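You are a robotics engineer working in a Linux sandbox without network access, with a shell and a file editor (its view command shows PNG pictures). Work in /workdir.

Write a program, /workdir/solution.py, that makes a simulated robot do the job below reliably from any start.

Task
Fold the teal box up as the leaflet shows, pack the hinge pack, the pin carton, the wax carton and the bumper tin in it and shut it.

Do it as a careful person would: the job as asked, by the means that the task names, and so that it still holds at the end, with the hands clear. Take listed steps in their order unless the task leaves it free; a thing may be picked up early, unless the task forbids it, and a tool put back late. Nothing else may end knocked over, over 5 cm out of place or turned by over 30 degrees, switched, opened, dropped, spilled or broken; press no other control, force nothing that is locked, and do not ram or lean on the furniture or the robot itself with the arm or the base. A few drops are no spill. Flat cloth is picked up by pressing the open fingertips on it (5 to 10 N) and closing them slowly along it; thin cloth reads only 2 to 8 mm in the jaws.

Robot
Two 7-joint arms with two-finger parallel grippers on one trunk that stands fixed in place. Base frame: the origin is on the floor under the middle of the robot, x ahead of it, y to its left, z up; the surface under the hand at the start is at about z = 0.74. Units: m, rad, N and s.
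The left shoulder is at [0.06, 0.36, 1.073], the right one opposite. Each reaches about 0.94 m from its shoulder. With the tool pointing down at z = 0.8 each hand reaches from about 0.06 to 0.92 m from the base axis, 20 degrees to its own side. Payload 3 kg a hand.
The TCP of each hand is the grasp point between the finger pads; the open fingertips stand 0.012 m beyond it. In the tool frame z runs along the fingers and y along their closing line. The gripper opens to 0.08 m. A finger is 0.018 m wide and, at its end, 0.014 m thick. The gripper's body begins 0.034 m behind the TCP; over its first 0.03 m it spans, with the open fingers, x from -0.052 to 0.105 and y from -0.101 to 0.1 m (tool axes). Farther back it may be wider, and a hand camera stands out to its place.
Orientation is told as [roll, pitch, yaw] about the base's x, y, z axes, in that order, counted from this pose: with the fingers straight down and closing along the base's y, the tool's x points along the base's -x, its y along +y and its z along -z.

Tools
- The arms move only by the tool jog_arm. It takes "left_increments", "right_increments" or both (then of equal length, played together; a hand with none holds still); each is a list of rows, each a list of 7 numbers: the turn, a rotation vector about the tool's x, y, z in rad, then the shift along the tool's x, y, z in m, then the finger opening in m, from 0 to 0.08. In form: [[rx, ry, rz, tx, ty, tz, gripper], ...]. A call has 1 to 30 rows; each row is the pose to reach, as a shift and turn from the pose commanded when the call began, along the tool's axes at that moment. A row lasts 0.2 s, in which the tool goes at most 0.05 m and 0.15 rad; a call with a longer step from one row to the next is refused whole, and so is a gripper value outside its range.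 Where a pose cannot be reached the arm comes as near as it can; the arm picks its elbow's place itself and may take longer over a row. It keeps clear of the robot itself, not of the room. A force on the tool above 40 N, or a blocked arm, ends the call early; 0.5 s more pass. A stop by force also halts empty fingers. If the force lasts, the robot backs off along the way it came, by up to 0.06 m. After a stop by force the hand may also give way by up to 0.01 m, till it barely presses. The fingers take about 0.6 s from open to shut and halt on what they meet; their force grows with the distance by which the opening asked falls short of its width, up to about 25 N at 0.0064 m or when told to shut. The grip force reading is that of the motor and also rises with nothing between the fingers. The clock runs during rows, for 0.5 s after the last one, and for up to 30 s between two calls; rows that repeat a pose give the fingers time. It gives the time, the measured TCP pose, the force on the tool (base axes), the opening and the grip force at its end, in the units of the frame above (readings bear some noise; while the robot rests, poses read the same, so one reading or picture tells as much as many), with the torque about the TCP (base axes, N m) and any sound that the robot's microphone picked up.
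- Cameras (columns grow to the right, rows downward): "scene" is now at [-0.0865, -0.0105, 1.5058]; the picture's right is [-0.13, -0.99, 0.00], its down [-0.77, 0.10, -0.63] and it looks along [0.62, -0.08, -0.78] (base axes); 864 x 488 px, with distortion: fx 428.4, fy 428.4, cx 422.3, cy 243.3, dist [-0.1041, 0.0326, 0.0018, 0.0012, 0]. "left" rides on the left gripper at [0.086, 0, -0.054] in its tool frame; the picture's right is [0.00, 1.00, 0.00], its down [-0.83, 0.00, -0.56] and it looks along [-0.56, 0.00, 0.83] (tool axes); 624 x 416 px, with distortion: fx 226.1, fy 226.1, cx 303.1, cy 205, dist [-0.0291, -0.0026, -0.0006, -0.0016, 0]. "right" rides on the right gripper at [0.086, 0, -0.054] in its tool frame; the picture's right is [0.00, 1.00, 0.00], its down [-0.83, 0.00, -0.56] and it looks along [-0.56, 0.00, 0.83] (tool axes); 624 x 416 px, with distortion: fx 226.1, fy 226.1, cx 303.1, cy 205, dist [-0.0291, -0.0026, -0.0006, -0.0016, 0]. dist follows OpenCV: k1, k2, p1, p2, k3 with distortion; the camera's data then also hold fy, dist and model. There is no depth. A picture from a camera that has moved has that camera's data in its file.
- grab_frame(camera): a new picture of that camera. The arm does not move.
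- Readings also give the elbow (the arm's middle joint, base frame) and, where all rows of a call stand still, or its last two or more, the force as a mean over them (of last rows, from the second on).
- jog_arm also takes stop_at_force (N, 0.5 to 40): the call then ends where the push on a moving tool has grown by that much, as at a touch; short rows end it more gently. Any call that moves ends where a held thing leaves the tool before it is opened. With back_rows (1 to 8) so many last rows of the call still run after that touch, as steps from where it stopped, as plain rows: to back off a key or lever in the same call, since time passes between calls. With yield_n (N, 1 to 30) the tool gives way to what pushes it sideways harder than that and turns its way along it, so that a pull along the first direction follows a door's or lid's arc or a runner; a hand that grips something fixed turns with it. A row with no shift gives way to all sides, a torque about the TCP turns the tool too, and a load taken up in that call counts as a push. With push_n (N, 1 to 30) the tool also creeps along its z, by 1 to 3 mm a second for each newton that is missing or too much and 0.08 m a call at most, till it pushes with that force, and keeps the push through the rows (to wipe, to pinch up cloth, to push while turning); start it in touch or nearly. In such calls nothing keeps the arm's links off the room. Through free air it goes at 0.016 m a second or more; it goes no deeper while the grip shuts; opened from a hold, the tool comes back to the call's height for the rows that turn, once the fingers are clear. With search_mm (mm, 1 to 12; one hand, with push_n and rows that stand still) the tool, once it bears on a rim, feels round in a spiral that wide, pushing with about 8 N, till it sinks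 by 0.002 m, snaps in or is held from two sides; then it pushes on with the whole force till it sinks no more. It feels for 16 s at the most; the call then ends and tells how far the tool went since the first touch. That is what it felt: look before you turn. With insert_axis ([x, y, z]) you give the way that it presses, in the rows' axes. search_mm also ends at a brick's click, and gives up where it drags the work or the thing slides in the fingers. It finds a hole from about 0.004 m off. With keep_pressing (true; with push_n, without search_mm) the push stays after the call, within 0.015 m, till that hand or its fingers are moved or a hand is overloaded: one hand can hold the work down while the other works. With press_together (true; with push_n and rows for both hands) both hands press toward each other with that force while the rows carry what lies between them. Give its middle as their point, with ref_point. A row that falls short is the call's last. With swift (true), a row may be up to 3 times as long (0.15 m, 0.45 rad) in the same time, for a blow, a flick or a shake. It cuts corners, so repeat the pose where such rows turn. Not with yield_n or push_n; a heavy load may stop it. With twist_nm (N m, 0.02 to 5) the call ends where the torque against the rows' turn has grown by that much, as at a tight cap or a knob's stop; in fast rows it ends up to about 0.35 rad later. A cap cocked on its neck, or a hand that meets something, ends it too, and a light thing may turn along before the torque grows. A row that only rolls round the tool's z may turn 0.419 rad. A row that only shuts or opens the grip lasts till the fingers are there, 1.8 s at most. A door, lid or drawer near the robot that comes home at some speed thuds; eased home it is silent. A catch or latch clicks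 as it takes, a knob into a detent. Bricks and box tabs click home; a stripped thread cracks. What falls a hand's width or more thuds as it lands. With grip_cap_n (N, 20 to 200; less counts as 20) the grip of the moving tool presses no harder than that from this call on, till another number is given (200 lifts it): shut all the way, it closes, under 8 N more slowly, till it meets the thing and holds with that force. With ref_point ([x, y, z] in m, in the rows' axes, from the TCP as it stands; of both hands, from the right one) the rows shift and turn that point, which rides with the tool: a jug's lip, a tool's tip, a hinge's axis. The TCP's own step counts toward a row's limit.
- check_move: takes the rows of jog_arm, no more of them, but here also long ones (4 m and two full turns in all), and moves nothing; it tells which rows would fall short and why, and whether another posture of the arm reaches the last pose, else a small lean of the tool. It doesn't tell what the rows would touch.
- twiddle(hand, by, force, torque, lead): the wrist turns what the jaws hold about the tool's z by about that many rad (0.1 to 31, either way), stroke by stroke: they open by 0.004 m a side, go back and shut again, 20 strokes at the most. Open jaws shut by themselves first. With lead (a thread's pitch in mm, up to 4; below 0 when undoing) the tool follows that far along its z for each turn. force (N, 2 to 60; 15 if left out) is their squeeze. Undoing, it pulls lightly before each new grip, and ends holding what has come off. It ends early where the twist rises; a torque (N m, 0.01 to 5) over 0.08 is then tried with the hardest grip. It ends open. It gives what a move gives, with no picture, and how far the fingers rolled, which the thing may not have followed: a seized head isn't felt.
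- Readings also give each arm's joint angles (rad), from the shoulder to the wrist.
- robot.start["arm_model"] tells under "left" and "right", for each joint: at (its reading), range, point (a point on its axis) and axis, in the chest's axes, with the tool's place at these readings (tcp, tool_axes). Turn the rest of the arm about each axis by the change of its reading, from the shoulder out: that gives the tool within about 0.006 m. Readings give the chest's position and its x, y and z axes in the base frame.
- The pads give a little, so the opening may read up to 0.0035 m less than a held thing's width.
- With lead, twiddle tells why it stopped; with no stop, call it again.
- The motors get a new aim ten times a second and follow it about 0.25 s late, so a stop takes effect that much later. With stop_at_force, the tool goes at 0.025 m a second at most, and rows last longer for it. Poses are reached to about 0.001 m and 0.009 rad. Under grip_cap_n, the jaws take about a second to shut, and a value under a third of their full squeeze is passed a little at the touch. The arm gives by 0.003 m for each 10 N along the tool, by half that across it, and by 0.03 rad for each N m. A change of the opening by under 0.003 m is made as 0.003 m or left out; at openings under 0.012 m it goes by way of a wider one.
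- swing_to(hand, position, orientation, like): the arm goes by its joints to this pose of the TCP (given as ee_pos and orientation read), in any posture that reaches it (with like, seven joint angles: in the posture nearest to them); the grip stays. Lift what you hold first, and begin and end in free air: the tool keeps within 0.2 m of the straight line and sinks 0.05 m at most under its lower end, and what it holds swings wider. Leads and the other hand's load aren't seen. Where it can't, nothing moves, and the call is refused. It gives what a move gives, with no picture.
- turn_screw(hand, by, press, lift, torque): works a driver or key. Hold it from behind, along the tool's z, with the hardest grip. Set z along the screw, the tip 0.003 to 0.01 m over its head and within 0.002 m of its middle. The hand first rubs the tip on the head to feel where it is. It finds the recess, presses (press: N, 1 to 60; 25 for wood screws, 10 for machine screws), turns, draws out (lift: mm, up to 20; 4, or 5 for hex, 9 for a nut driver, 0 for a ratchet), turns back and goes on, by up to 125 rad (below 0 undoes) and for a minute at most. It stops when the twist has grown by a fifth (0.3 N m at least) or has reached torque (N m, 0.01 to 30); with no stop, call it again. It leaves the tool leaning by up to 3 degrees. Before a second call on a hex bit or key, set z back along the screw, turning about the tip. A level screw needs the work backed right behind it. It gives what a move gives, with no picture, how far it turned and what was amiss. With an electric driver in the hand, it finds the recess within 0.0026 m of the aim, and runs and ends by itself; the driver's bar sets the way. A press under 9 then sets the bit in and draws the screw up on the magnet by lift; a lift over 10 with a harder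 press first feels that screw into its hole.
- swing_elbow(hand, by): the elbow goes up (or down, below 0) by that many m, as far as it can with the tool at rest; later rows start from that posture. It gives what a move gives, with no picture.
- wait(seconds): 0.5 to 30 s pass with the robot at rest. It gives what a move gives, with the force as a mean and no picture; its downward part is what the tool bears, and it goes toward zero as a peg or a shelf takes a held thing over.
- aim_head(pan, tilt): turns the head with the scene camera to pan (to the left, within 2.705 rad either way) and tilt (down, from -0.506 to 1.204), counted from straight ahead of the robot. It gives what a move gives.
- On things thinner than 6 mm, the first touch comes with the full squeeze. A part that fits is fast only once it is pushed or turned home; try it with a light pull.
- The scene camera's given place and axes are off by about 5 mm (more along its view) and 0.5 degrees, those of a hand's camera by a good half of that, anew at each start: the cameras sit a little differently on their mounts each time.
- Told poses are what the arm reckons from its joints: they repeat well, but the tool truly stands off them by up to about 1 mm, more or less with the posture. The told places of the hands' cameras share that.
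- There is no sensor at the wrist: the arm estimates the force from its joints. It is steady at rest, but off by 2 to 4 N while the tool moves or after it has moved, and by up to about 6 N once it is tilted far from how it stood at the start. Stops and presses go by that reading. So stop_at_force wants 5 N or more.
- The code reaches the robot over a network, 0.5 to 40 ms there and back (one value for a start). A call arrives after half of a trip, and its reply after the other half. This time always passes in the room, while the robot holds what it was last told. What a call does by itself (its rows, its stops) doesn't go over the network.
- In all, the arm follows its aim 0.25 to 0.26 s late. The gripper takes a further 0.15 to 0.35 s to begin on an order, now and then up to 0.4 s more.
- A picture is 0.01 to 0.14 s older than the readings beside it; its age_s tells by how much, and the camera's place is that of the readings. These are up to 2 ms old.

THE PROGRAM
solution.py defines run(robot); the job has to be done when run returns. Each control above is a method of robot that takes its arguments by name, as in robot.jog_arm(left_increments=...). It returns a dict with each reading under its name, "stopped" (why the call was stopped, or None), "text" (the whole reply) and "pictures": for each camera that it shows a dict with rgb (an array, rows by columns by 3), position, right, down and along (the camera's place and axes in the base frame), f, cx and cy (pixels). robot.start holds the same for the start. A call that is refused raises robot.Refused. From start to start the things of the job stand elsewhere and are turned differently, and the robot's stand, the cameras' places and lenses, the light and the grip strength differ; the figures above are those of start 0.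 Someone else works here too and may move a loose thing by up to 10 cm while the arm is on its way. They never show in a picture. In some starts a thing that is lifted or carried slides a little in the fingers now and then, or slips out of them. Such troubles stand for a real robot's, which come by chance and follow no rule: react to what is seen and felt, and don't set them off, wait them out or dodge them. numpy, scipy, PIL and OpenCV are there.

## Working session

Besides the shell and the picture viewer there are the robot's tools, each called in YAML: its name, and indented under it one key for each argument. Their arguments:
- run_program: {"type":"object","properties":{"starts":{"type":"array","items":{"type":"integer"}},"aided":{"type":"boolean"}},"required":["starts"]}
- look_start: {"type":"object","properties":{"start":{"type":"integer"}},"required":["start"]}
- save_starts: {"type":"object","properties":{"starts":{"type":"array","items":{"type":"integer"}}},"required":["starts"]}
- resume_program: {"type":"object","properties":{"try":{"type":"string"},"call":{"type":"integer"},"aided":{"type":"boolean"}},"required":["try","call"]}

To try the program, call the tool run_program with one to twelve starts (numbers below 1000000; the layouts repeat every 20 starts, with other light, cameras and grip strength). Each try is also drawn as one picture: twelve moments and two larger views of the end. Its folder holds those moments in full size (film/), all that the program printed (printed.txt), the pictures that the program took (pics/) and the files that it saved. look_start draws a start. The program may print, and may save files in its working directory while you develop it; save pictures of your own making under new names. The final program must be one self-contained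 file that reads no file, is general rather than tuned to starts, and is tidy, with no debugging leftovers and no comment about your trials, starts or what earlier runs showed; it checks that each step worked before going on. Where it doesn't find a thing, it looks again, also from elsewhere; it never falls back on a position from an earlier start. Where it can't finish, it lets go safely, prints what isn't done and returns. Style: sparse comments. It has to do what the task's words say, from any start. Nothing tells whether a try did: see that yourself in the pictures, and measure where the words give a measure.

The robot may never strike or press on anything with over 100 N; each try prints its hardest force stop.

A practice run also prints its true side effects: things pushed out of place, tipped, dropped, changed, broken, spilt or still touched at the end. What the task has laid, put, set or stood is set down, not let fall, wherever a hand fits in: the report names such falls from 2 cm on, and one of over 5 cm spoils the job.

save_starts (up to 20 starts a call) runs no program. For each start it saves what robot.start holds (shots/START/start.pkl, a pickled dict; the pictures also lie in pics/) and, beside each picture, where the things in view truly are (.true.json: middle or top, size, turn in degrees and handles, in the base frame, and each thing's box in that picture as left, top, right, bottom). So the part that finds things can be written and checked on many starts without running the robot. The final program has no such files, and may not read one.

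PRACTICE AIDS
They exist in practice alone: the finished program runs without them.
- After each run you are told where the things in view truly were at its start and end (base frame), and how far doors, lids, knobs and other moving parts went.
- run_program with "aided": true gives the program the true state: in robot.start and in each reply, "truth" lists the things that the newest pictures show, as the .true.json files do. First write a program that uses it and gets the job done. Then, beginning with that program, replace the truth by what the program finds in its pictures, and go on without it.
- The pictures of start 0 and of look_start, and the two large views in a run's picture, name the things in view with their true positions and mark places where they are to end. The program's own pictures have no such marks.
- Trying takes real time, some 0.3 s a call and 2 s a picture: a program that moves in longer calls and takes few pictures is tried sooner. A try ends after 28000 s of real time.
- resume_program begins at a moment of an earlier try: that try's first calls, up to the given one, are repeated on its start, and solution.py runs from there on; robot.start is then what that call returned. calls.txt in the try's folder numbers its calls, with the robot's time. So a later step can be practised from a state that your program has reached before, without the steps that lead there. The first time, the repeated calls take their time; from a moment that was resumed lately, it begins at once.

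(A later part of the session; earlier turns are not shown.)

```bash
cd /workdir; cmp solution.py /tmp/final_a.py && echo same; wc -l solution.py; ls; ls runs 2>/dev/null | tail -3
```

```text
same
1755 solution.py
dev
pics
runs
shots
solution.py
start0
074_start116
074_start128
075_start111
```

run_program:
  starts: [218,219,200,201,202,203]

```text
start 218: the program ran to its end; ended at 920 s after 497 calls; force stops 0; side effects: none; picture: runs/076_start218/film.png
truly, at the start (base frame, m): teal box middle [0.494, -0.167, 0.742], turned -3.0 degrees; hinge pack middle [0.652, 0.009, 0.752], turned -109.0 degrees; teal box inside top [0.494, -0.166, 0.743], turned -3.0 degrees; pin carton middle [0.708, 0.205, 0.75], turned 62.0 degrees; wax carton middle [0.738, 0.091, 0.749], turned -76.0 degrees; bumper tin middle [0.734, -0.052, 0.75], turned -8.0 degrees; leaflet middle [0.546, 0.353, 0.873], turned 0.0 degrees; teal box lid flap middle [0.51, 0.151, 0.742], turned to -0.0 degrees (shut 90.0, open 0.0); teal box right front ear middle [0.609, -0.286, 0.742], turned to -0.0 degrees (shut 90.0, open 0.0); teal box right lid wing middle [0.616, 0.047, 0.742], turned to -0.0 degrees (shut 90.0, open 0.0); leg socket middle [0.845, 0.228, 0.76], turned 0.0 degrees; teal box right side middle [0.615, -0.174, 0.742], turned to -0.0 degrees (shut 90.0, open 0.0); teal box lid middle [0.505, 0.05, 0.742], turned to 0.0 degrees (shut 90.0, open 0.0); teal box front wall middle [0.488, -0.279, 0.742], turned to -0.0 degrees (shut 90.0, open 0.0); teal box wall top middle [0.486, -0.306, 0.742], turned to -0.0 degrees (shut 90.0, open 0.0); leg socket middle [0.845, 0.142, 0.76], turned 0.0 degrees
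truly, at the end (base frame, m): teal box inside top [0.459, -0.213, 0.743], turned 1.0 degrees; pin carton middle [0.493, -0.244, 0.753], turned 91.0 degrees; leaflet middle [0.546, 0.353, 0.873], turned 0.0 degrees; teal box wall top middle [0.46, -0.299, 0.791], turned to 83.2 degrees (shut 90.0, open 0.0); teal box front wall middle [0.46, -0.302, 0.766], turned to 89.4 degrees (shut 90.0, open 0.0); teal box inner wall middle [0.46, -0.295, 0.767], turned to 95.9 degrees (shut 90.0, open 0.0); teal box lid flap middle [0.46, -0.29, 0.767], turned to 86.0 degrees (shut 90.0, open 0.0); teal box lid middle [0.459, -0.208, 0.789], turned to 93.8 degrees (shut 90.0, open 0.0); teal box left side middle [0.362, -0.216, 0.766], turned to 89.4 degrees (shut 90.0, open 0.0); teal box left lid wing middle [0.366, -0.212, 0.77], turned to 88.9 degrees (shut 90.0, open 0.0)
truly, parts that move: teal box lid flap turns from 90 (shut) to 0 (open) degrees: -0 at the start, -0 to 108.5 on the way, 86 at the end; teal box right front ear turns from 90 (shut) to 0 (open) degrees: -0 at the start, -1.7 to 135 on the way, 89.6 at the end; teal box right lid wing turns from 90 (shut) to 0 (open) degrees: -0 at the start, -0.3 to 148.1 on the way, 87.8 at the end; teal box right side turns from 90 (shut) to 0 (open) degrees: -0 at the start, -0 to 135.7 on the way, 89.4 at the end; teal box lid turns from 90 (shut) to 0 (open) degrees: 0 at the start, -1.6 to 93.8 on the way, 93.8 at the end; teal box front wall turns from 90 (shut) to 0 (open) degrees: -0 at the start, -9.1 to 91.1 on the way, 89.4 at the end; teal box wall top turns from 90 (shut) to 0 (open) degrees: -0 at the start, -11.6 to 97.9 on the way, 83.2 at the end; teal box inner wall turns from 90 (shut) to 0 (open)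 degrees: -0 at the start, -12 to 109.3 on the way, 95.9 at the end
Trouble in the step "pack the things": the hinge pack lies otherwise than planned for
The box is folded, packed and shut.

start 219: the program ran to its end; ended at 932 s after 493 calls; force stops 0; side effects: none; picture: runs/076_start219/film.png
truly, at the start (base frame, m): teal box middle [0.463, -0.128, 0.741], turned 2.0 degrees; hinge pack middle [0.762, -0.076, 0.75], turned -93.0 degrees; teal box inside top [0.463, -0.127, 0.743], turned 2.0 degrees; pin carton middle [0.67, 0.161, 0.75], turned -141.0 degrees; wax carton middle [0.761, 0.145, 0.749], turned -106.0 degrees; bumper tin middle [0.653, -0.069, 0.75], turned -151.0 degrees; leaflet middle [0.504, 0.348, 0.873], turned 2.0 degrees; teal box lid flap middle [0.451, 0.19, 0.741], turned to 0.0 degrees (shut 90.0, open 0.0); teal box right front ear middle [0.588, -0.236, 0.741], turned to -0.0 degrees (shut 90.0, open 0.0); teal box right side middle [0.584, -0.124, 0.741], turned to 0.0 degrees (shut 90.0, open 0.0); teal box right lid wing middle [0.565, 0.096, 0.741], turned to 0.0 degrees (shut 90.0, open 0.0); teal box lid middle [0.455, 0.089, 0.741], turned to 0.0 degrees (shut 90.0, open 0.0); teal box front wall middle [0.468, -0.24, 0.741], turned to -0.0 degrees (shut 90.0, open 0.0); teal box wall top middle [0.469, -0.267, 0.741], turned to -0.0 degrees (shut 90.0, open 0.0); teal box inner wall middle [0.47, -0.295, 0.741], turned to -0.0 degrees (shut 90.0, open 0.0); teal box left lid wing middle [0.343, 0.088, 0.741], turned to 0.0 degrees (shut 90.0, open 0.0)
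truly, at the end (base frame, m): teal box inside top [0.458, -0.22, 0.743], turned 1.0 degrees; wax carton middle [0.421, -0.191, 0.752], turned -89.0 degrees; leaflet middle [0.504, 0.348, 0.873], turned 2.0 degrees; teal box wall top middle [0.459, -0.305, 0.791], turned to 83.6 degrees (shut 90.0, open 0.0); teal box front wall middle [0.459, -0.308, 0.766], turned to 89.4 degrees (shut 90.0, open 0.0); teal box inner wall middle [0.459, -0.301, 0.767], turned to 95.5 degrees (shut 90.0, open 0.0); teal box lid flap middle [0.459, -0.297, 0.767], turned to 86.0 degrees (shut 90.0, open 0.0); teal box lid middle [0.458, -0.214, 0.789], turned to 93.8 degrees (shut 90.0, open 0.0); teal box left lid wing middle [0.366, -0.218, 0.77], turned to 89.7 degrees (shut 90.0, open 0.0); teal box left side middle [0.361, -0.223, 0.766], turned to 89.5 degrees (shut 90.0, open 0.0)
truly, parts that move: teal box lid flap turns from 90 (shut) to 0 (open) degrees: 0 at the start, 0 to 106.5 on the way, 86 at the end; teal box right front ear turns from 90 (shut) to 0 (open) degrees: -0 at the start, -2.3 to 135.4 on the way, 89.6 at the end; teal box right side turns from 90 (shut) to 0 (open) degrees: 0 at the start, 0 to 136.1 on the way, 89.5 at the end; teal box right lid wing turns from 90 (shut) to 0 (open) degrees: 0 at the start, -0.4 to 156.1 on the way, 93 at the end; teal box lid turns from 90 (shut) to 0 (open) degrees: 0 at the start, -1.6 to 93.8 on the way, 93.8 at the end; teal box front wall turns from 90 (shut) to 0 (open) degrees: -0 at the start, -9.2 to 91.2 on the way, 89.4 at the end; teal box wall top turns from 90 (shut) to 0 (open) degrees: -0 at the start, -11.7 to 97.6 on the way, 83.6 at the end; teal box inner wall turns from 90 (shut) to 0 (open)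 degrees: -0 at the start, -12 to 110.7 on the way, 95.5 at the end
Trouble in the step "pack the things": stopped in row 4 (right hand): the held thing left the tool; the commanded pose is now the measured one
The box is folded, packed and shut.

start 200: the program ran to its end; ended at 860 s after 448 calls; force stops 0; side effects: none; picture: runs/076_start200/film.png
truly, at the start (base frame, m): teal box middle [0.47, -0.166, 0.741], turned -4.0 degrees; hinge pack middle [0.689, 0.046, 0.75], turned 92.0 degrees; teal box inside top [0.47, -0.164, 0.743], turned -4.0 degrees; pin carton middle [0.678, -0.118, 0.75], turned -62.0 degrees; wax carton middle [0.612, 0.086, 0.752], turned 106.0 degrees; bumper tin middle [0.712, 0.173, 0.75], turned 8.0 degrees; leaflet middle [0.525, 0.349, 0.873], turned -2.0 degrees; teal box lid flap middle [0.492, 0.152, 0.741], turned to 0.0 degrees (shut 90.0, open 0.0); teal box lid middle [0.485, 0.051, 0.741], turned to 0.0 degrees (shut 90.0, open 0.0); teal box right lid wing middle [0.596, 0.047, 0.741], turned to -0.0 degrees (shut 90.0, open 0.0); teal box left lid wing middle [0.375, 0.062, 0.741], turned to 0.0 degrees (shut 90.0, open 0.0); teal box front wall middle [0.462, -0.277, 0.741], turned to -0.0 degrees (shut 90.0, open 0.0); teal box wall top middle [0.46, -0.304, 0.741], turned to -0.0 degrees (shut 90.0, open 0.0); teal box back wall middle [0.478, -0.055, 0.741], turned to -0.0 degrees (shut 90.0, open 0.0); teal box inner wall middle [0.459, -0.332, 0.741], turned to -0.0 degrees (shut 90.0, open 0.0); teal box right back ear middle [0.598, -0.064, 0.741], turned to 0.0 degrees (shut 90.0, open 0.0)
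truly, at the end (base frame, m): teal box inside top [0.458, -0.214, 0.743], turned 0.0 degrees; bumper tin middle [0.424, -0.259, 0.753], turned 8.0 degrees; leaflet middle [0.525, 0.349, 0.873], turned -2.0 degrees; teal box wall top middle [0.458, -0.299, 0.791], turned to 83.7 degrees (shut 90.0, open 0.0); teal box front wall middle [0.458, -0.303, 0.766], turned to 89.4 degrees (shut 90.0, open 0.0); teal box inner wall middle [0.458, -0.296, 0.767], turned to 95.4 degrees (shut 90.0, open 0.0); teal box lid flap middle [0.458, -0.291, 0.766], turned to 85.8 degrees (shut 90.0, open 0.0); teal box lid middle [0.458, -0.209, 0.788], turned to 94.0 degrees (shut 90.0, open 0.0); teal box left side middle [0.361, -0.216, 0.766], turned to 89.5 degrees (shut 90.0, open 0.0); teal box left lid wing middle [0.365, -0.211, 0.769], turned to 89.8 degrees (shut 90.0, open 0.0)
truly, parts that move: teal box lid flap turns from 90 (shut) to 0 (open) degrees: 0 at the start, 0 to 108 on the way, 85.8 at the end; teal box lid turns from 90 (shut) to 0 (open) degrees: 0 at the start, -1.6 to 94 on the way, 94 at the end; teal box right lid wing turns from 90 (shut) to 0 (open) degrees: -0 at the start, -0.1 to 148.3 on the way, 88 at the end; teal box left lid wing turns from 90 (shut) to 0 (open) degrees: 0 at the start, -0.1 to 152.1 on the way, 89.8 at the end; teal box front wall turns from 90 (shut) to 0 (open) degrees: -0 at the start, -9.1 to 91.2 on the way, 89.4 at the end; teal box wall top turns from 90 (shut) to 0 (open) degrees: -0 at the start, -11.6 to 98.3 on the way, 83.7 at the end; teal box back wall turns from 90 (shut) to 0 (open) degrees: -0 at the start, -2.9 to 90.5 on the way, 87.5 at the end; teal box inner wall turns from 90 (shut) to 0 (open) degrees: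 -0 at the start, -11.9 to 109.4 on the way, 95.4 at the end
The box is folded, packed and shut.

start 201: the program ran to its end; ended at 902 s after 485 calls; force stops 0; side effects: none; picture: runs/076_start201/film.png
truly, at the start (base frame, m): teal box middle [0.491, -0.201, 0.742], turned -7.0 degrees; hinge pack middle [0.667, -0.131, 0.752], turned 110.0 degrees; teal box inside top [0.491, -0.199, 0.743], turned -7.0 degrees; pin carton middle [0.75, 0.003, 0.75], turned -84.0 degrees; wax carton middle [0.777, 0.098, 0.749], turned 106.0 degrees; bumper tin middle [0.653, -0.019, 0.752], turned 99.0 degrees; leaflet middle [0.511, 0.353, 0.873], turned -3.0 degrees; teal box lid flap middle [0.531, 0.115, 0.742], turned to -0.0 degrees (shut 90.0, open 0.0); teal box right lid wing middle [0.629, 0.004, 0.741], turned to -0.0 degrees (shut 90.0, open 0.0); teal box front wall middle [0.477, -0.312, 0.742], turned to -0.0 degrees (shut 90.0, open 0.0); teal box right side middle [0.611, -0.216, 0.741], turned to -0.0 degrees (shut 90.0, open 0.0); teal box wall top middle [0.474, -0.339, 0.742], turned to -0.0 degrees (shut 90.0, open 0.0); teal box lid middle [0.518, 0.014, 0.742], turned to -0.0 degrees (shut 90.0, open 0.0); leg socket middle [0.845, 0.142, 0.76], turned 0.0 degrees; teal box right front ear middle [0.597, -0.328, 0.741], turned to 0.0 degrees (shut 90.0, open 0.0); teal box inner wall middle [0.47, -0.366, 0.742], turned to -0.0 degrees (shut 90.0, open 0.0)
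truly, at the end (base frame, m): teal box middle [0.455, -0.22, 0.741], turned 0.0 degrees; teal box inside top [0.455, -0.218, 0.743], turned 0.0 degrees; pin carton middle [0.491, -0.255, 0.753], turned -90.0 degrees; wax carton middle [0.416, -0.19, 0.752], turned 91.0 degrees; bumper tin middle [0.42, -0.261, 0.753], turned 99.0 degrees; leaflet middle [0.511, 0.353, 0.873], turned -3.0 degrees; teal box wall top middle [0.455, -0.303, 0.791], turned to 83.1 degrees (shut 90.0, open 0.0); teal box front wall middle [0.455, -0.307, 0.766], turned to 89.5 degrees (shut 90.0, open 0.0); teal box inner wall middle [0.455, -0.3, 0.767], turned to 96.0 degrees (shut 90.0, open 0.0); teal box lid flap middle [0.455, -0.295, 0.767], turned to 86.0 degrees (shut 90.0, open 0.0); teal box lid middle [0.454, -0.213, 0.789], turned to 93.8 degrees (shut 90.0, open 0.0); teal box left lid wing middle [0.363, -0.216, 0.77], turned to 91.0 degrees (shut 90.0, open 0.0); teal box left side middle [0.358, -0.221, 0.766], turned to 89.4 degrees (shut 90.0, open 0.0)
truly, parts that move: teal box lid flap turns from 90 (shut) to 0 (open) degrees: -0 at the start, -0 to 112.9 on the way, 86 at the end; teal box right lid wing turns from 90 (shut) to 0 (open) degrees: -0 at the start, -0.4 to 149.2 on the way, 88.4 at the end; teal box front wall turns from 90 (shut) to 0 (open) degrees: -0 at the start, -9.2 to 91.4 on the way, 89.5 at the end; teal box right side turns from 90 (shut) to 0 (open) degrees: -0 at the start, -0 to 135.5 on the way, 89.4 at the end; teal box wall top turns from 90 (shut) to 0 (open) degrees: -0 at the start, -11.6 to 98.4 on the way, 83.1 at the end; teal box lid turns from 90 (shut) to 0 (open) degrees: -0 at the start, -1.6 to 93.8 on the way, 93.8 at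 the end; teal box right front ear turns from 90 (shut) to 0 (open) degrees: 0 at the start, -1.6 to 135.1 on the way, 89.6 at the end; teal box inner wall turns from 90 (shut) to 0 (open) degrees: -0 at the start, -12 to 109.9 on the way, 96 at the end
Trouble in the step "shut the lid": the lid has not stayed shut
The box is folded, packed and shut.

start 202: the program ran to its end; ended at 1016 s after 539 calls; force stops 0; side effects: none; picture: runs/076_start202/film.png
truly, at the start (base frame, m): teal box middle [0.515, -0.149, 0.742], turned -34.0 degrees; hinge pack middle [0.75, -0.004, 0.753], turned 51.0 degrees; teal box inside top [0.516, -0.147, 0.743], turned -34.0 degrees; pin carton middle [0.7, -0.116, 0.753], turned -9.0 degrees; wax carton middle [0.638, 0.136, 0.752], turned 163.0 degrees; bumper tin middle [0.739, 0.179, 0.75], turned 10.0 degrees; leaflet middle [0.54, 0.344, 0.873], turned 0.0 degrees; teal box right front ear middle [0.553, -0.309, 0.741], turned to 0.0 degrees (shut 90.0, open 0.0); teal box right side middle [0.616, -0.216, 0.741], turned to -0.0 degrees (shut 90.0, open 0.0); teal box front wall middle [0.453, -0.241, 0.742], turned to -0.0 degrees (shut 90.0, open 0.0); teal box wall top middle [0.438, -0.265, 0.742], turned to -0.0 degrees (shut 90.0, open 0.0); teal box inner wall middle [0.423, -0.287, 0.742], turned to -0.0 degrees (shut 90.0, open 0.0); teal box lid flap middle [0.691, 0.117, 0.741], turned to 0.0 degrees (shut 90.0, open 0.0); teal box left lid wing middle [0.544, 0.096, 0.741], turned to 0.0 degrees (shut 90.0, open 0.0); teal box right back ear middle [0.677, -0.123, 0.741], turned to -0.0 degrees (shut 90.0, open 0.0); leg socket middle [0.845, 0.228, 0.76], turned 0.0 degrees
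truly, at the end (base frame, m): teal box inside top [0.462, -0.234, 0.743], turned 1.0 degrees; bumper tin middle [0.43, -0.277, 0.753], turned 27.0 degrees; leaflet middle [0.54, 0.344, 0.873], turned 0.0 degrees; teal box wall top middle [0.463, -0.319, 0.791], turned to 83.7 degrees (shut 90.0, open 0.0); teal box front wall middle [0.463, -0.322, 0.766], turned to 89.4 degrees (shut 90.0, open 0.0); teal box inner wall middle [0.463, -0.315, 0.767], turned to 95.4 degrees (shut 90.0, open 0.0); teal box lid flap middle [0.463, -0.31, 0.767], turned to 86.2 degrees (shut 90.0, open 0.0); teal box lid middle [0.462, -0.228, 0.789], turned to 93.5 degrees (shut 90.0, open 0.0); teal box left lid wing middle [0.37, -0.232, 0.77], turned to 90.1 degrees (shut 90.0, open 0.0); teal box left side middle [0.365, -0.237, 0.766], turned to 89.4 degrees (shut 90.0, open 0.0); teal box right side middle [0.559, -0.234, 0.766], turned to 89.4 degrees (shut 90.0, open 0.0)
truly, parts that move: teal box right front ear turns from 90 (shut) to 0 (open) degrees: 0 at the start, -2.1 to 135.1 on the way, 89.6 at the end; teal box right side turns from 90 (shut) to 0 (open) degrees: -0 at the start, -0 to 135.4 on the way, 89.4 at the end; teal box front wall turns from 90 (shut) to 0 (open) degrees: -0 at the start, -9.2 to 91.3 on the way, 89.4 at the end; teal box wall top turns from 90 (shut) to 0 (open) degrees: -0 at the start, -11.6 to 98.5 on the way, 83.7 at the end; teal box inner wall turns from 90 (shut) to 0 (open) degrees: -0 at the start, -12 to 109.2 on the way, 95.4 at the end; teal box lid flap turns from 90 (shut) to 0 (open) degrees: 0 at the start, 0 to 106.1 on the way, 86.2 at the end; teal box left lid wing turns from 90 (shut) to 0 (open) degrees: 0 at the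 start, 0 to 152.1 on the way, 90.1 at the end; teal box right back ear turns from 90 (shut) to 0 (open) degrees: -0 at the start, -1.4 to 149.2 on the way, 89.4 at the end
The box is folded, packed and shut.

start 203: the program ran to its end; ended at 1570 s after 904 calls; force stops 0; side effects: none; picture: runs/076_start203/film.png
truly, at the start (base frame, m): teal box middle [0.513, -0.103, 0.741], turned 38.0 degrees; hinge pack middle [0.773, -0.099, 0.75], turned 98.0 degrees; teal box inside top [0.512, -0.102, 0.743], turned 38.0 degrees; pin carton middle [0.712, 0.061, 0.75], turned 71.0 degrees; wax carton middle [0.694, 0.184, 0.749], turned 63.0 degrees; bumper tin middle [0.787, 0.006, 0.75], turned -86.0 degrees; leaflet middle [0.616, 0.353, 0.873], turned 0.0 degrees; teal box left front ear middle [0.487, -0.266, 0.741], turned to -0.0 degrees (shut 90.0, open 0.0); teal box front wall middle [0.581, -0.191, 0.741], turned to -0.0 degrees (shut 90.0, open 0.0); teal box wall top middle [0.599, -0.213, 0.741], turned to -0.0 degrees (shut 90.0, open 0.0); teal box inner wall middle [0.615, -0.234, 0.741], turned to -0.0 degrees (shut 90.0, open 0.0); teal box left side middle [0.417, -0.177, 0.741], turned to 0.0 degrees (shut 90.0, open 0.0); teal box right lid wing middle [0.465, 0.139, 0.741], turned to 0.0 degrees (shut 90.0, open 0.0); teal box right back ear middle [0.541, 0.059, 0.741], turned to 0.0 degrees (shut 90.0, open 0.0); teal box right front ear middle [0.678, -0.117, 0.741], turned to -0.0 degrees (shut 90.0, open 0.0); teal box left back ear middle [0.35, -0.09, 0.741], turned to 0.0 degrees (shut 90.0, open 0.0)
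truly, at the end (base frame, m): teal box middle [0.479, -0.226, 0.741], turned 1.0 degrees; hinge pack middle [0.513, -0.187, 0.753], turned 92.0 degrees; teal box inside top [0.479, -0.224, 0.743], turned 1.0 degrees; bumper tin middle [0.447, -0.269, 0.753], turned -84.0 degrees; leaflet middle [0.616, 0.353, 0.873], turned 0.0 degrees; teal box wall top middle [0.481, -0.309, 0.791], turned to 85.4 degrees (shut 90.0, open 0.0); teal box front wall middle [0.481, -0.313, 0.766], turned to 89.4 degrees (shut 90.0, open 0.0); teal box inner wall middle [0.481, -0.305, 0.767], turned to 93.7 degrees (shut 90.0, open 0.0); teal box lid flap middle [0.481, -0.301, 0.766], turned to 85.9 degrees (shut 90.0, open 0.0); teal box lid middle [0.479, -0.219, 0.789], turned to 93.9 degrees (shut 90.0, open 0.0); teal box left side middle [0.383, -0.227, 0.766], turned to 89.5 degrees (shut 90.0, open 0.0); teal box left lid wing middle [0.388, -0.223, 0.769], turned to 91.9 degrees (shut 90.0, open 0.0)
truly, parts that move: teal box left front ear turns from 90 (shut) to 0 (open) degrees: -0 at the start, -1 to 135.3 on the way, 89.6 at the end; teal box front wall turns from 90 (shut) to 0 (open) degrees: -0 at the start, -9.2 to 91 on the way, 89.4 at the end; teal box wall top turns from 90 (shut) to 0 (open) degrees: -0 at the start, -11.6 to 98.5 on the way, 85.4 at the end; teal box inner wall turns from 90 (shut) to 0 (open) degrees: -0 at the start, -12 to 108.8 on the way, 93.7 at the end; teal box left side turns from 90 (shut) to 0 (open) degrees: 0 at the start, -0.1 to 134.8 on the way, 89.5 at the end; teal box right lid wing turns from 90 (shut) to 0 (open) degrees: 0 at the start, -0.5 to 149.9 on the way, 88.7 at the end; teal box right back ear turns from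 90 (shut) to 0 (open) degrees: 0 at the start, -3 to 148.8 on the way, 89.6 at the end; teal box right front ear turns from 90 (shut) to 0 (open) degrees: -0 at the start, -2.9 to 135.1 on the way, 89.6 at the end
Trouble in the step "fold the sides up": the blank does not follow the fingers
Trouble in the step "fold the sides up": the blank does not follow the fingers
Trouble in the step "roll the front wall in": the inner wall does not come home
Trouble in the step "fold the wings and the flap": stopped in row 8 (right hand): the held thing left the tool; the commanded pose is now the measured one
Trouble in the step "fold the wings and the flap": stopped in row 1 (right hand): the held thing left the tool; the commanded pose is now the measured one
Trouble in the step "pack the things": stopped in row 12 (right hand): the held thing left the tool; the commanded pose is now the measured one
The box is folded, packed and shut.
```

View /workdir/runs/076_start203/film.png

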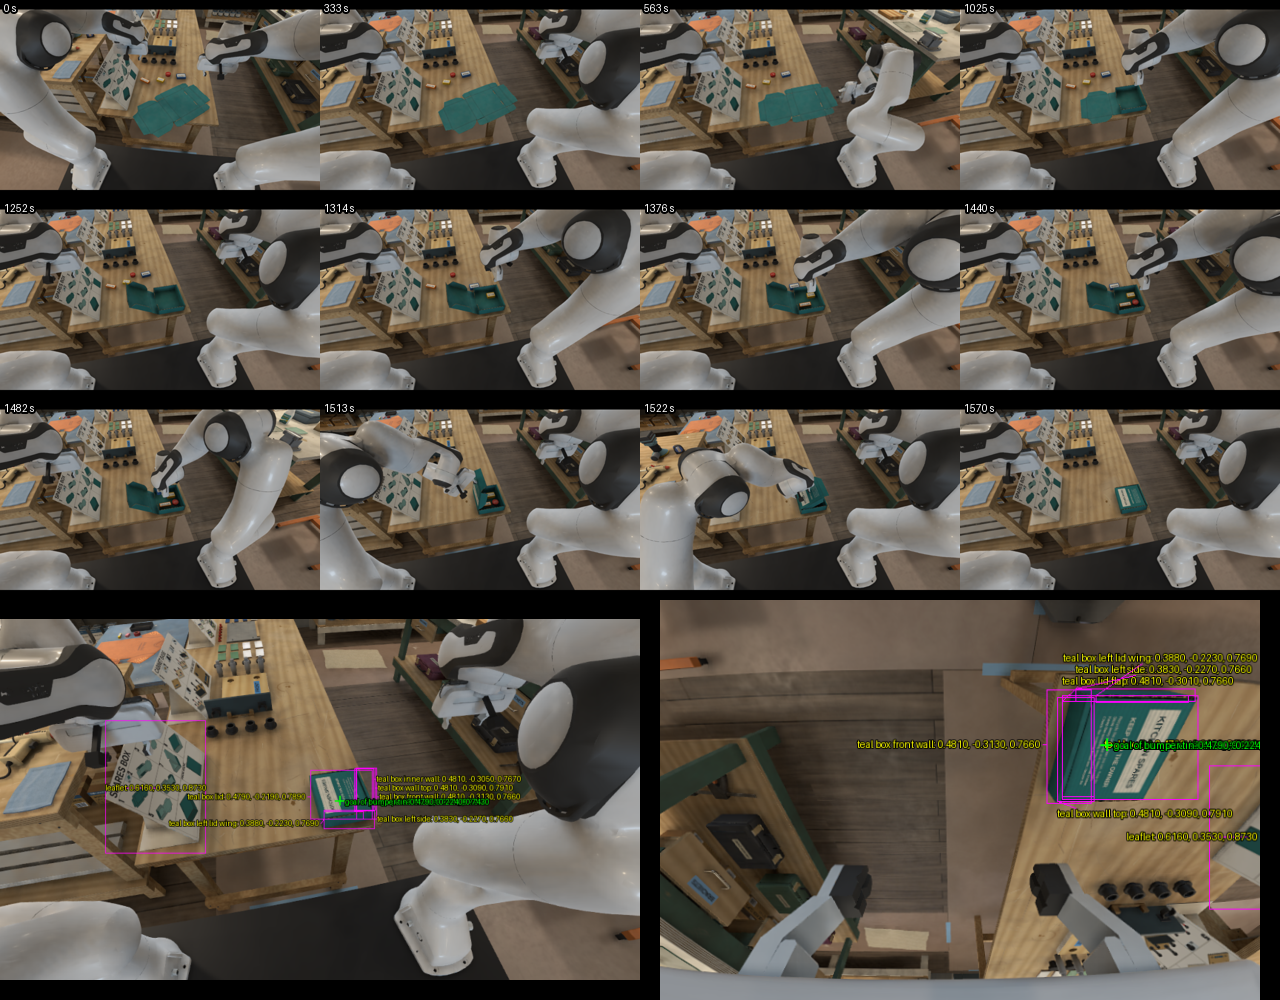

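```bash
cd /workdir; ls runs/076_start203 runs/076_start203/film; ls runs/076_start203/pics | tail -20; cat dev/sheet.py
```

```text
runs/076_start203:
calls.txt
film
film.png
pics
printed.txt
solution.py

runs/076_start203/film:
00_0s.png
01_333s.png
02_563s.png
03_1025s.png
04_1252s.png
05_1314s.png
06_1376s.png
07_1440s.png
08_1482s.png
09_1513s.png
10_1522s.png
11_1570s.png
896_right.json
896_right.png
904_scene.json
904_scene.png
906_scene.json
906_scene.png
908_scene.json
908_scene.png
910_scene.json
910_scene.png
912_scene.json
912_scene.png
930_scene.json
930_scene.png
931_right.json
931_right.png
938_scene.json
938_scene.png
939_right.json
939_right.png
import sys,glob,os
from PIL import Image, ImageDraw
run=sys.argv[1]
run=sorted(glob.glob(f'/workdir/runs/{run}*'))[0]
sel=sys.argv[2] if len(sys.argv)>2 else ''
cols=int(sys.argv[3]) if len(sys.argv)>3 else 3
fs=sorted(glob.glob(run+'/pics/*.png'))
fs=[f for f in fs if not os.path.basename(f).startswith('000')]
if sel and sel!='all':
    if ':' in sel:
        a,b=sel.split(':'); fs=fs[int(a) if a else None:int(b) if b else None]
    else:
        fs=[f for f in fs if any(k in os.path.basename(f) for k in sel.split(','))]
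w=min(1872//cols,936); h=w*2//3
W=Image.new('RGB',(w*cols,h*((len(fs)+cols-1)//cols)))
for i,f in enumerate(fs):
    im=Image.open(f).convert('RGB')
    if 'scene' in f: im=im.crop((222,110,642,390))
    else: im=im.rotate(180)
    im=im.resize((w,h),Image.LANCZOS).point(lambda x:int(255*(x/255)**0.7))
    ImageDraw.Draw(im).text((4,4),os.path.basename(f),fill=(255,0,0))
    W.paste(im,((i%cols)*w,(i//cols)*h))
W.save('/tmp/s.png'); print(len(fs))
```

```bash
cd /workdir; cat > dev/ends.py <<'E'
import sys,glob,os
from PIL import Image, ImageDraw
runs=[]
for a in sys.argv[1:]:
    runs+=sorted(glob.glob(f'/workdir/runs/{a}*'))
w,h=400,266
W=Image.new('RGB',(w*4,h*len(runs)))
for r,run in enumerate(runs):
    film=sorted(glob.glob(run+'/film/*.png'))
    key=lambda f:int(os.path.basename(f).split('_')[0])
    fs=sorted(glob.glob(run+'/pics/*.png'),key=key)
    right=[f for f in fs if 'right' in f]
    import numpy as np
    def redness(f):
        a=np.asarray(Image.open(f).convert('RGB')).astype(int)
        return a
    pick=[film[-4],film[-3],film[-1],right[-1]]
    for c,f in enumerate(pick):
        im=Image.open(f).convert('RGB')
        if 'film' in f:
            W_,H_=im.size
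            im=im.crop((int(W_*.3),int(H_*.25),int(W_*.72),int(H_*.75)))
        im=im.resize((w,h),Image.LANCZOS).point(lambda x:int(255*(x/255)**0.7))
        ImageDraw.Draw(im).text((4,4),os.path.basename(run)+' '+os.path.basename(f),fill=(255,0,0))
        W.paste(im,(c*w,r*h))
W.save('/tmp/s.png')
E
python dev/ends.py 076
```

```text
(no output)
```

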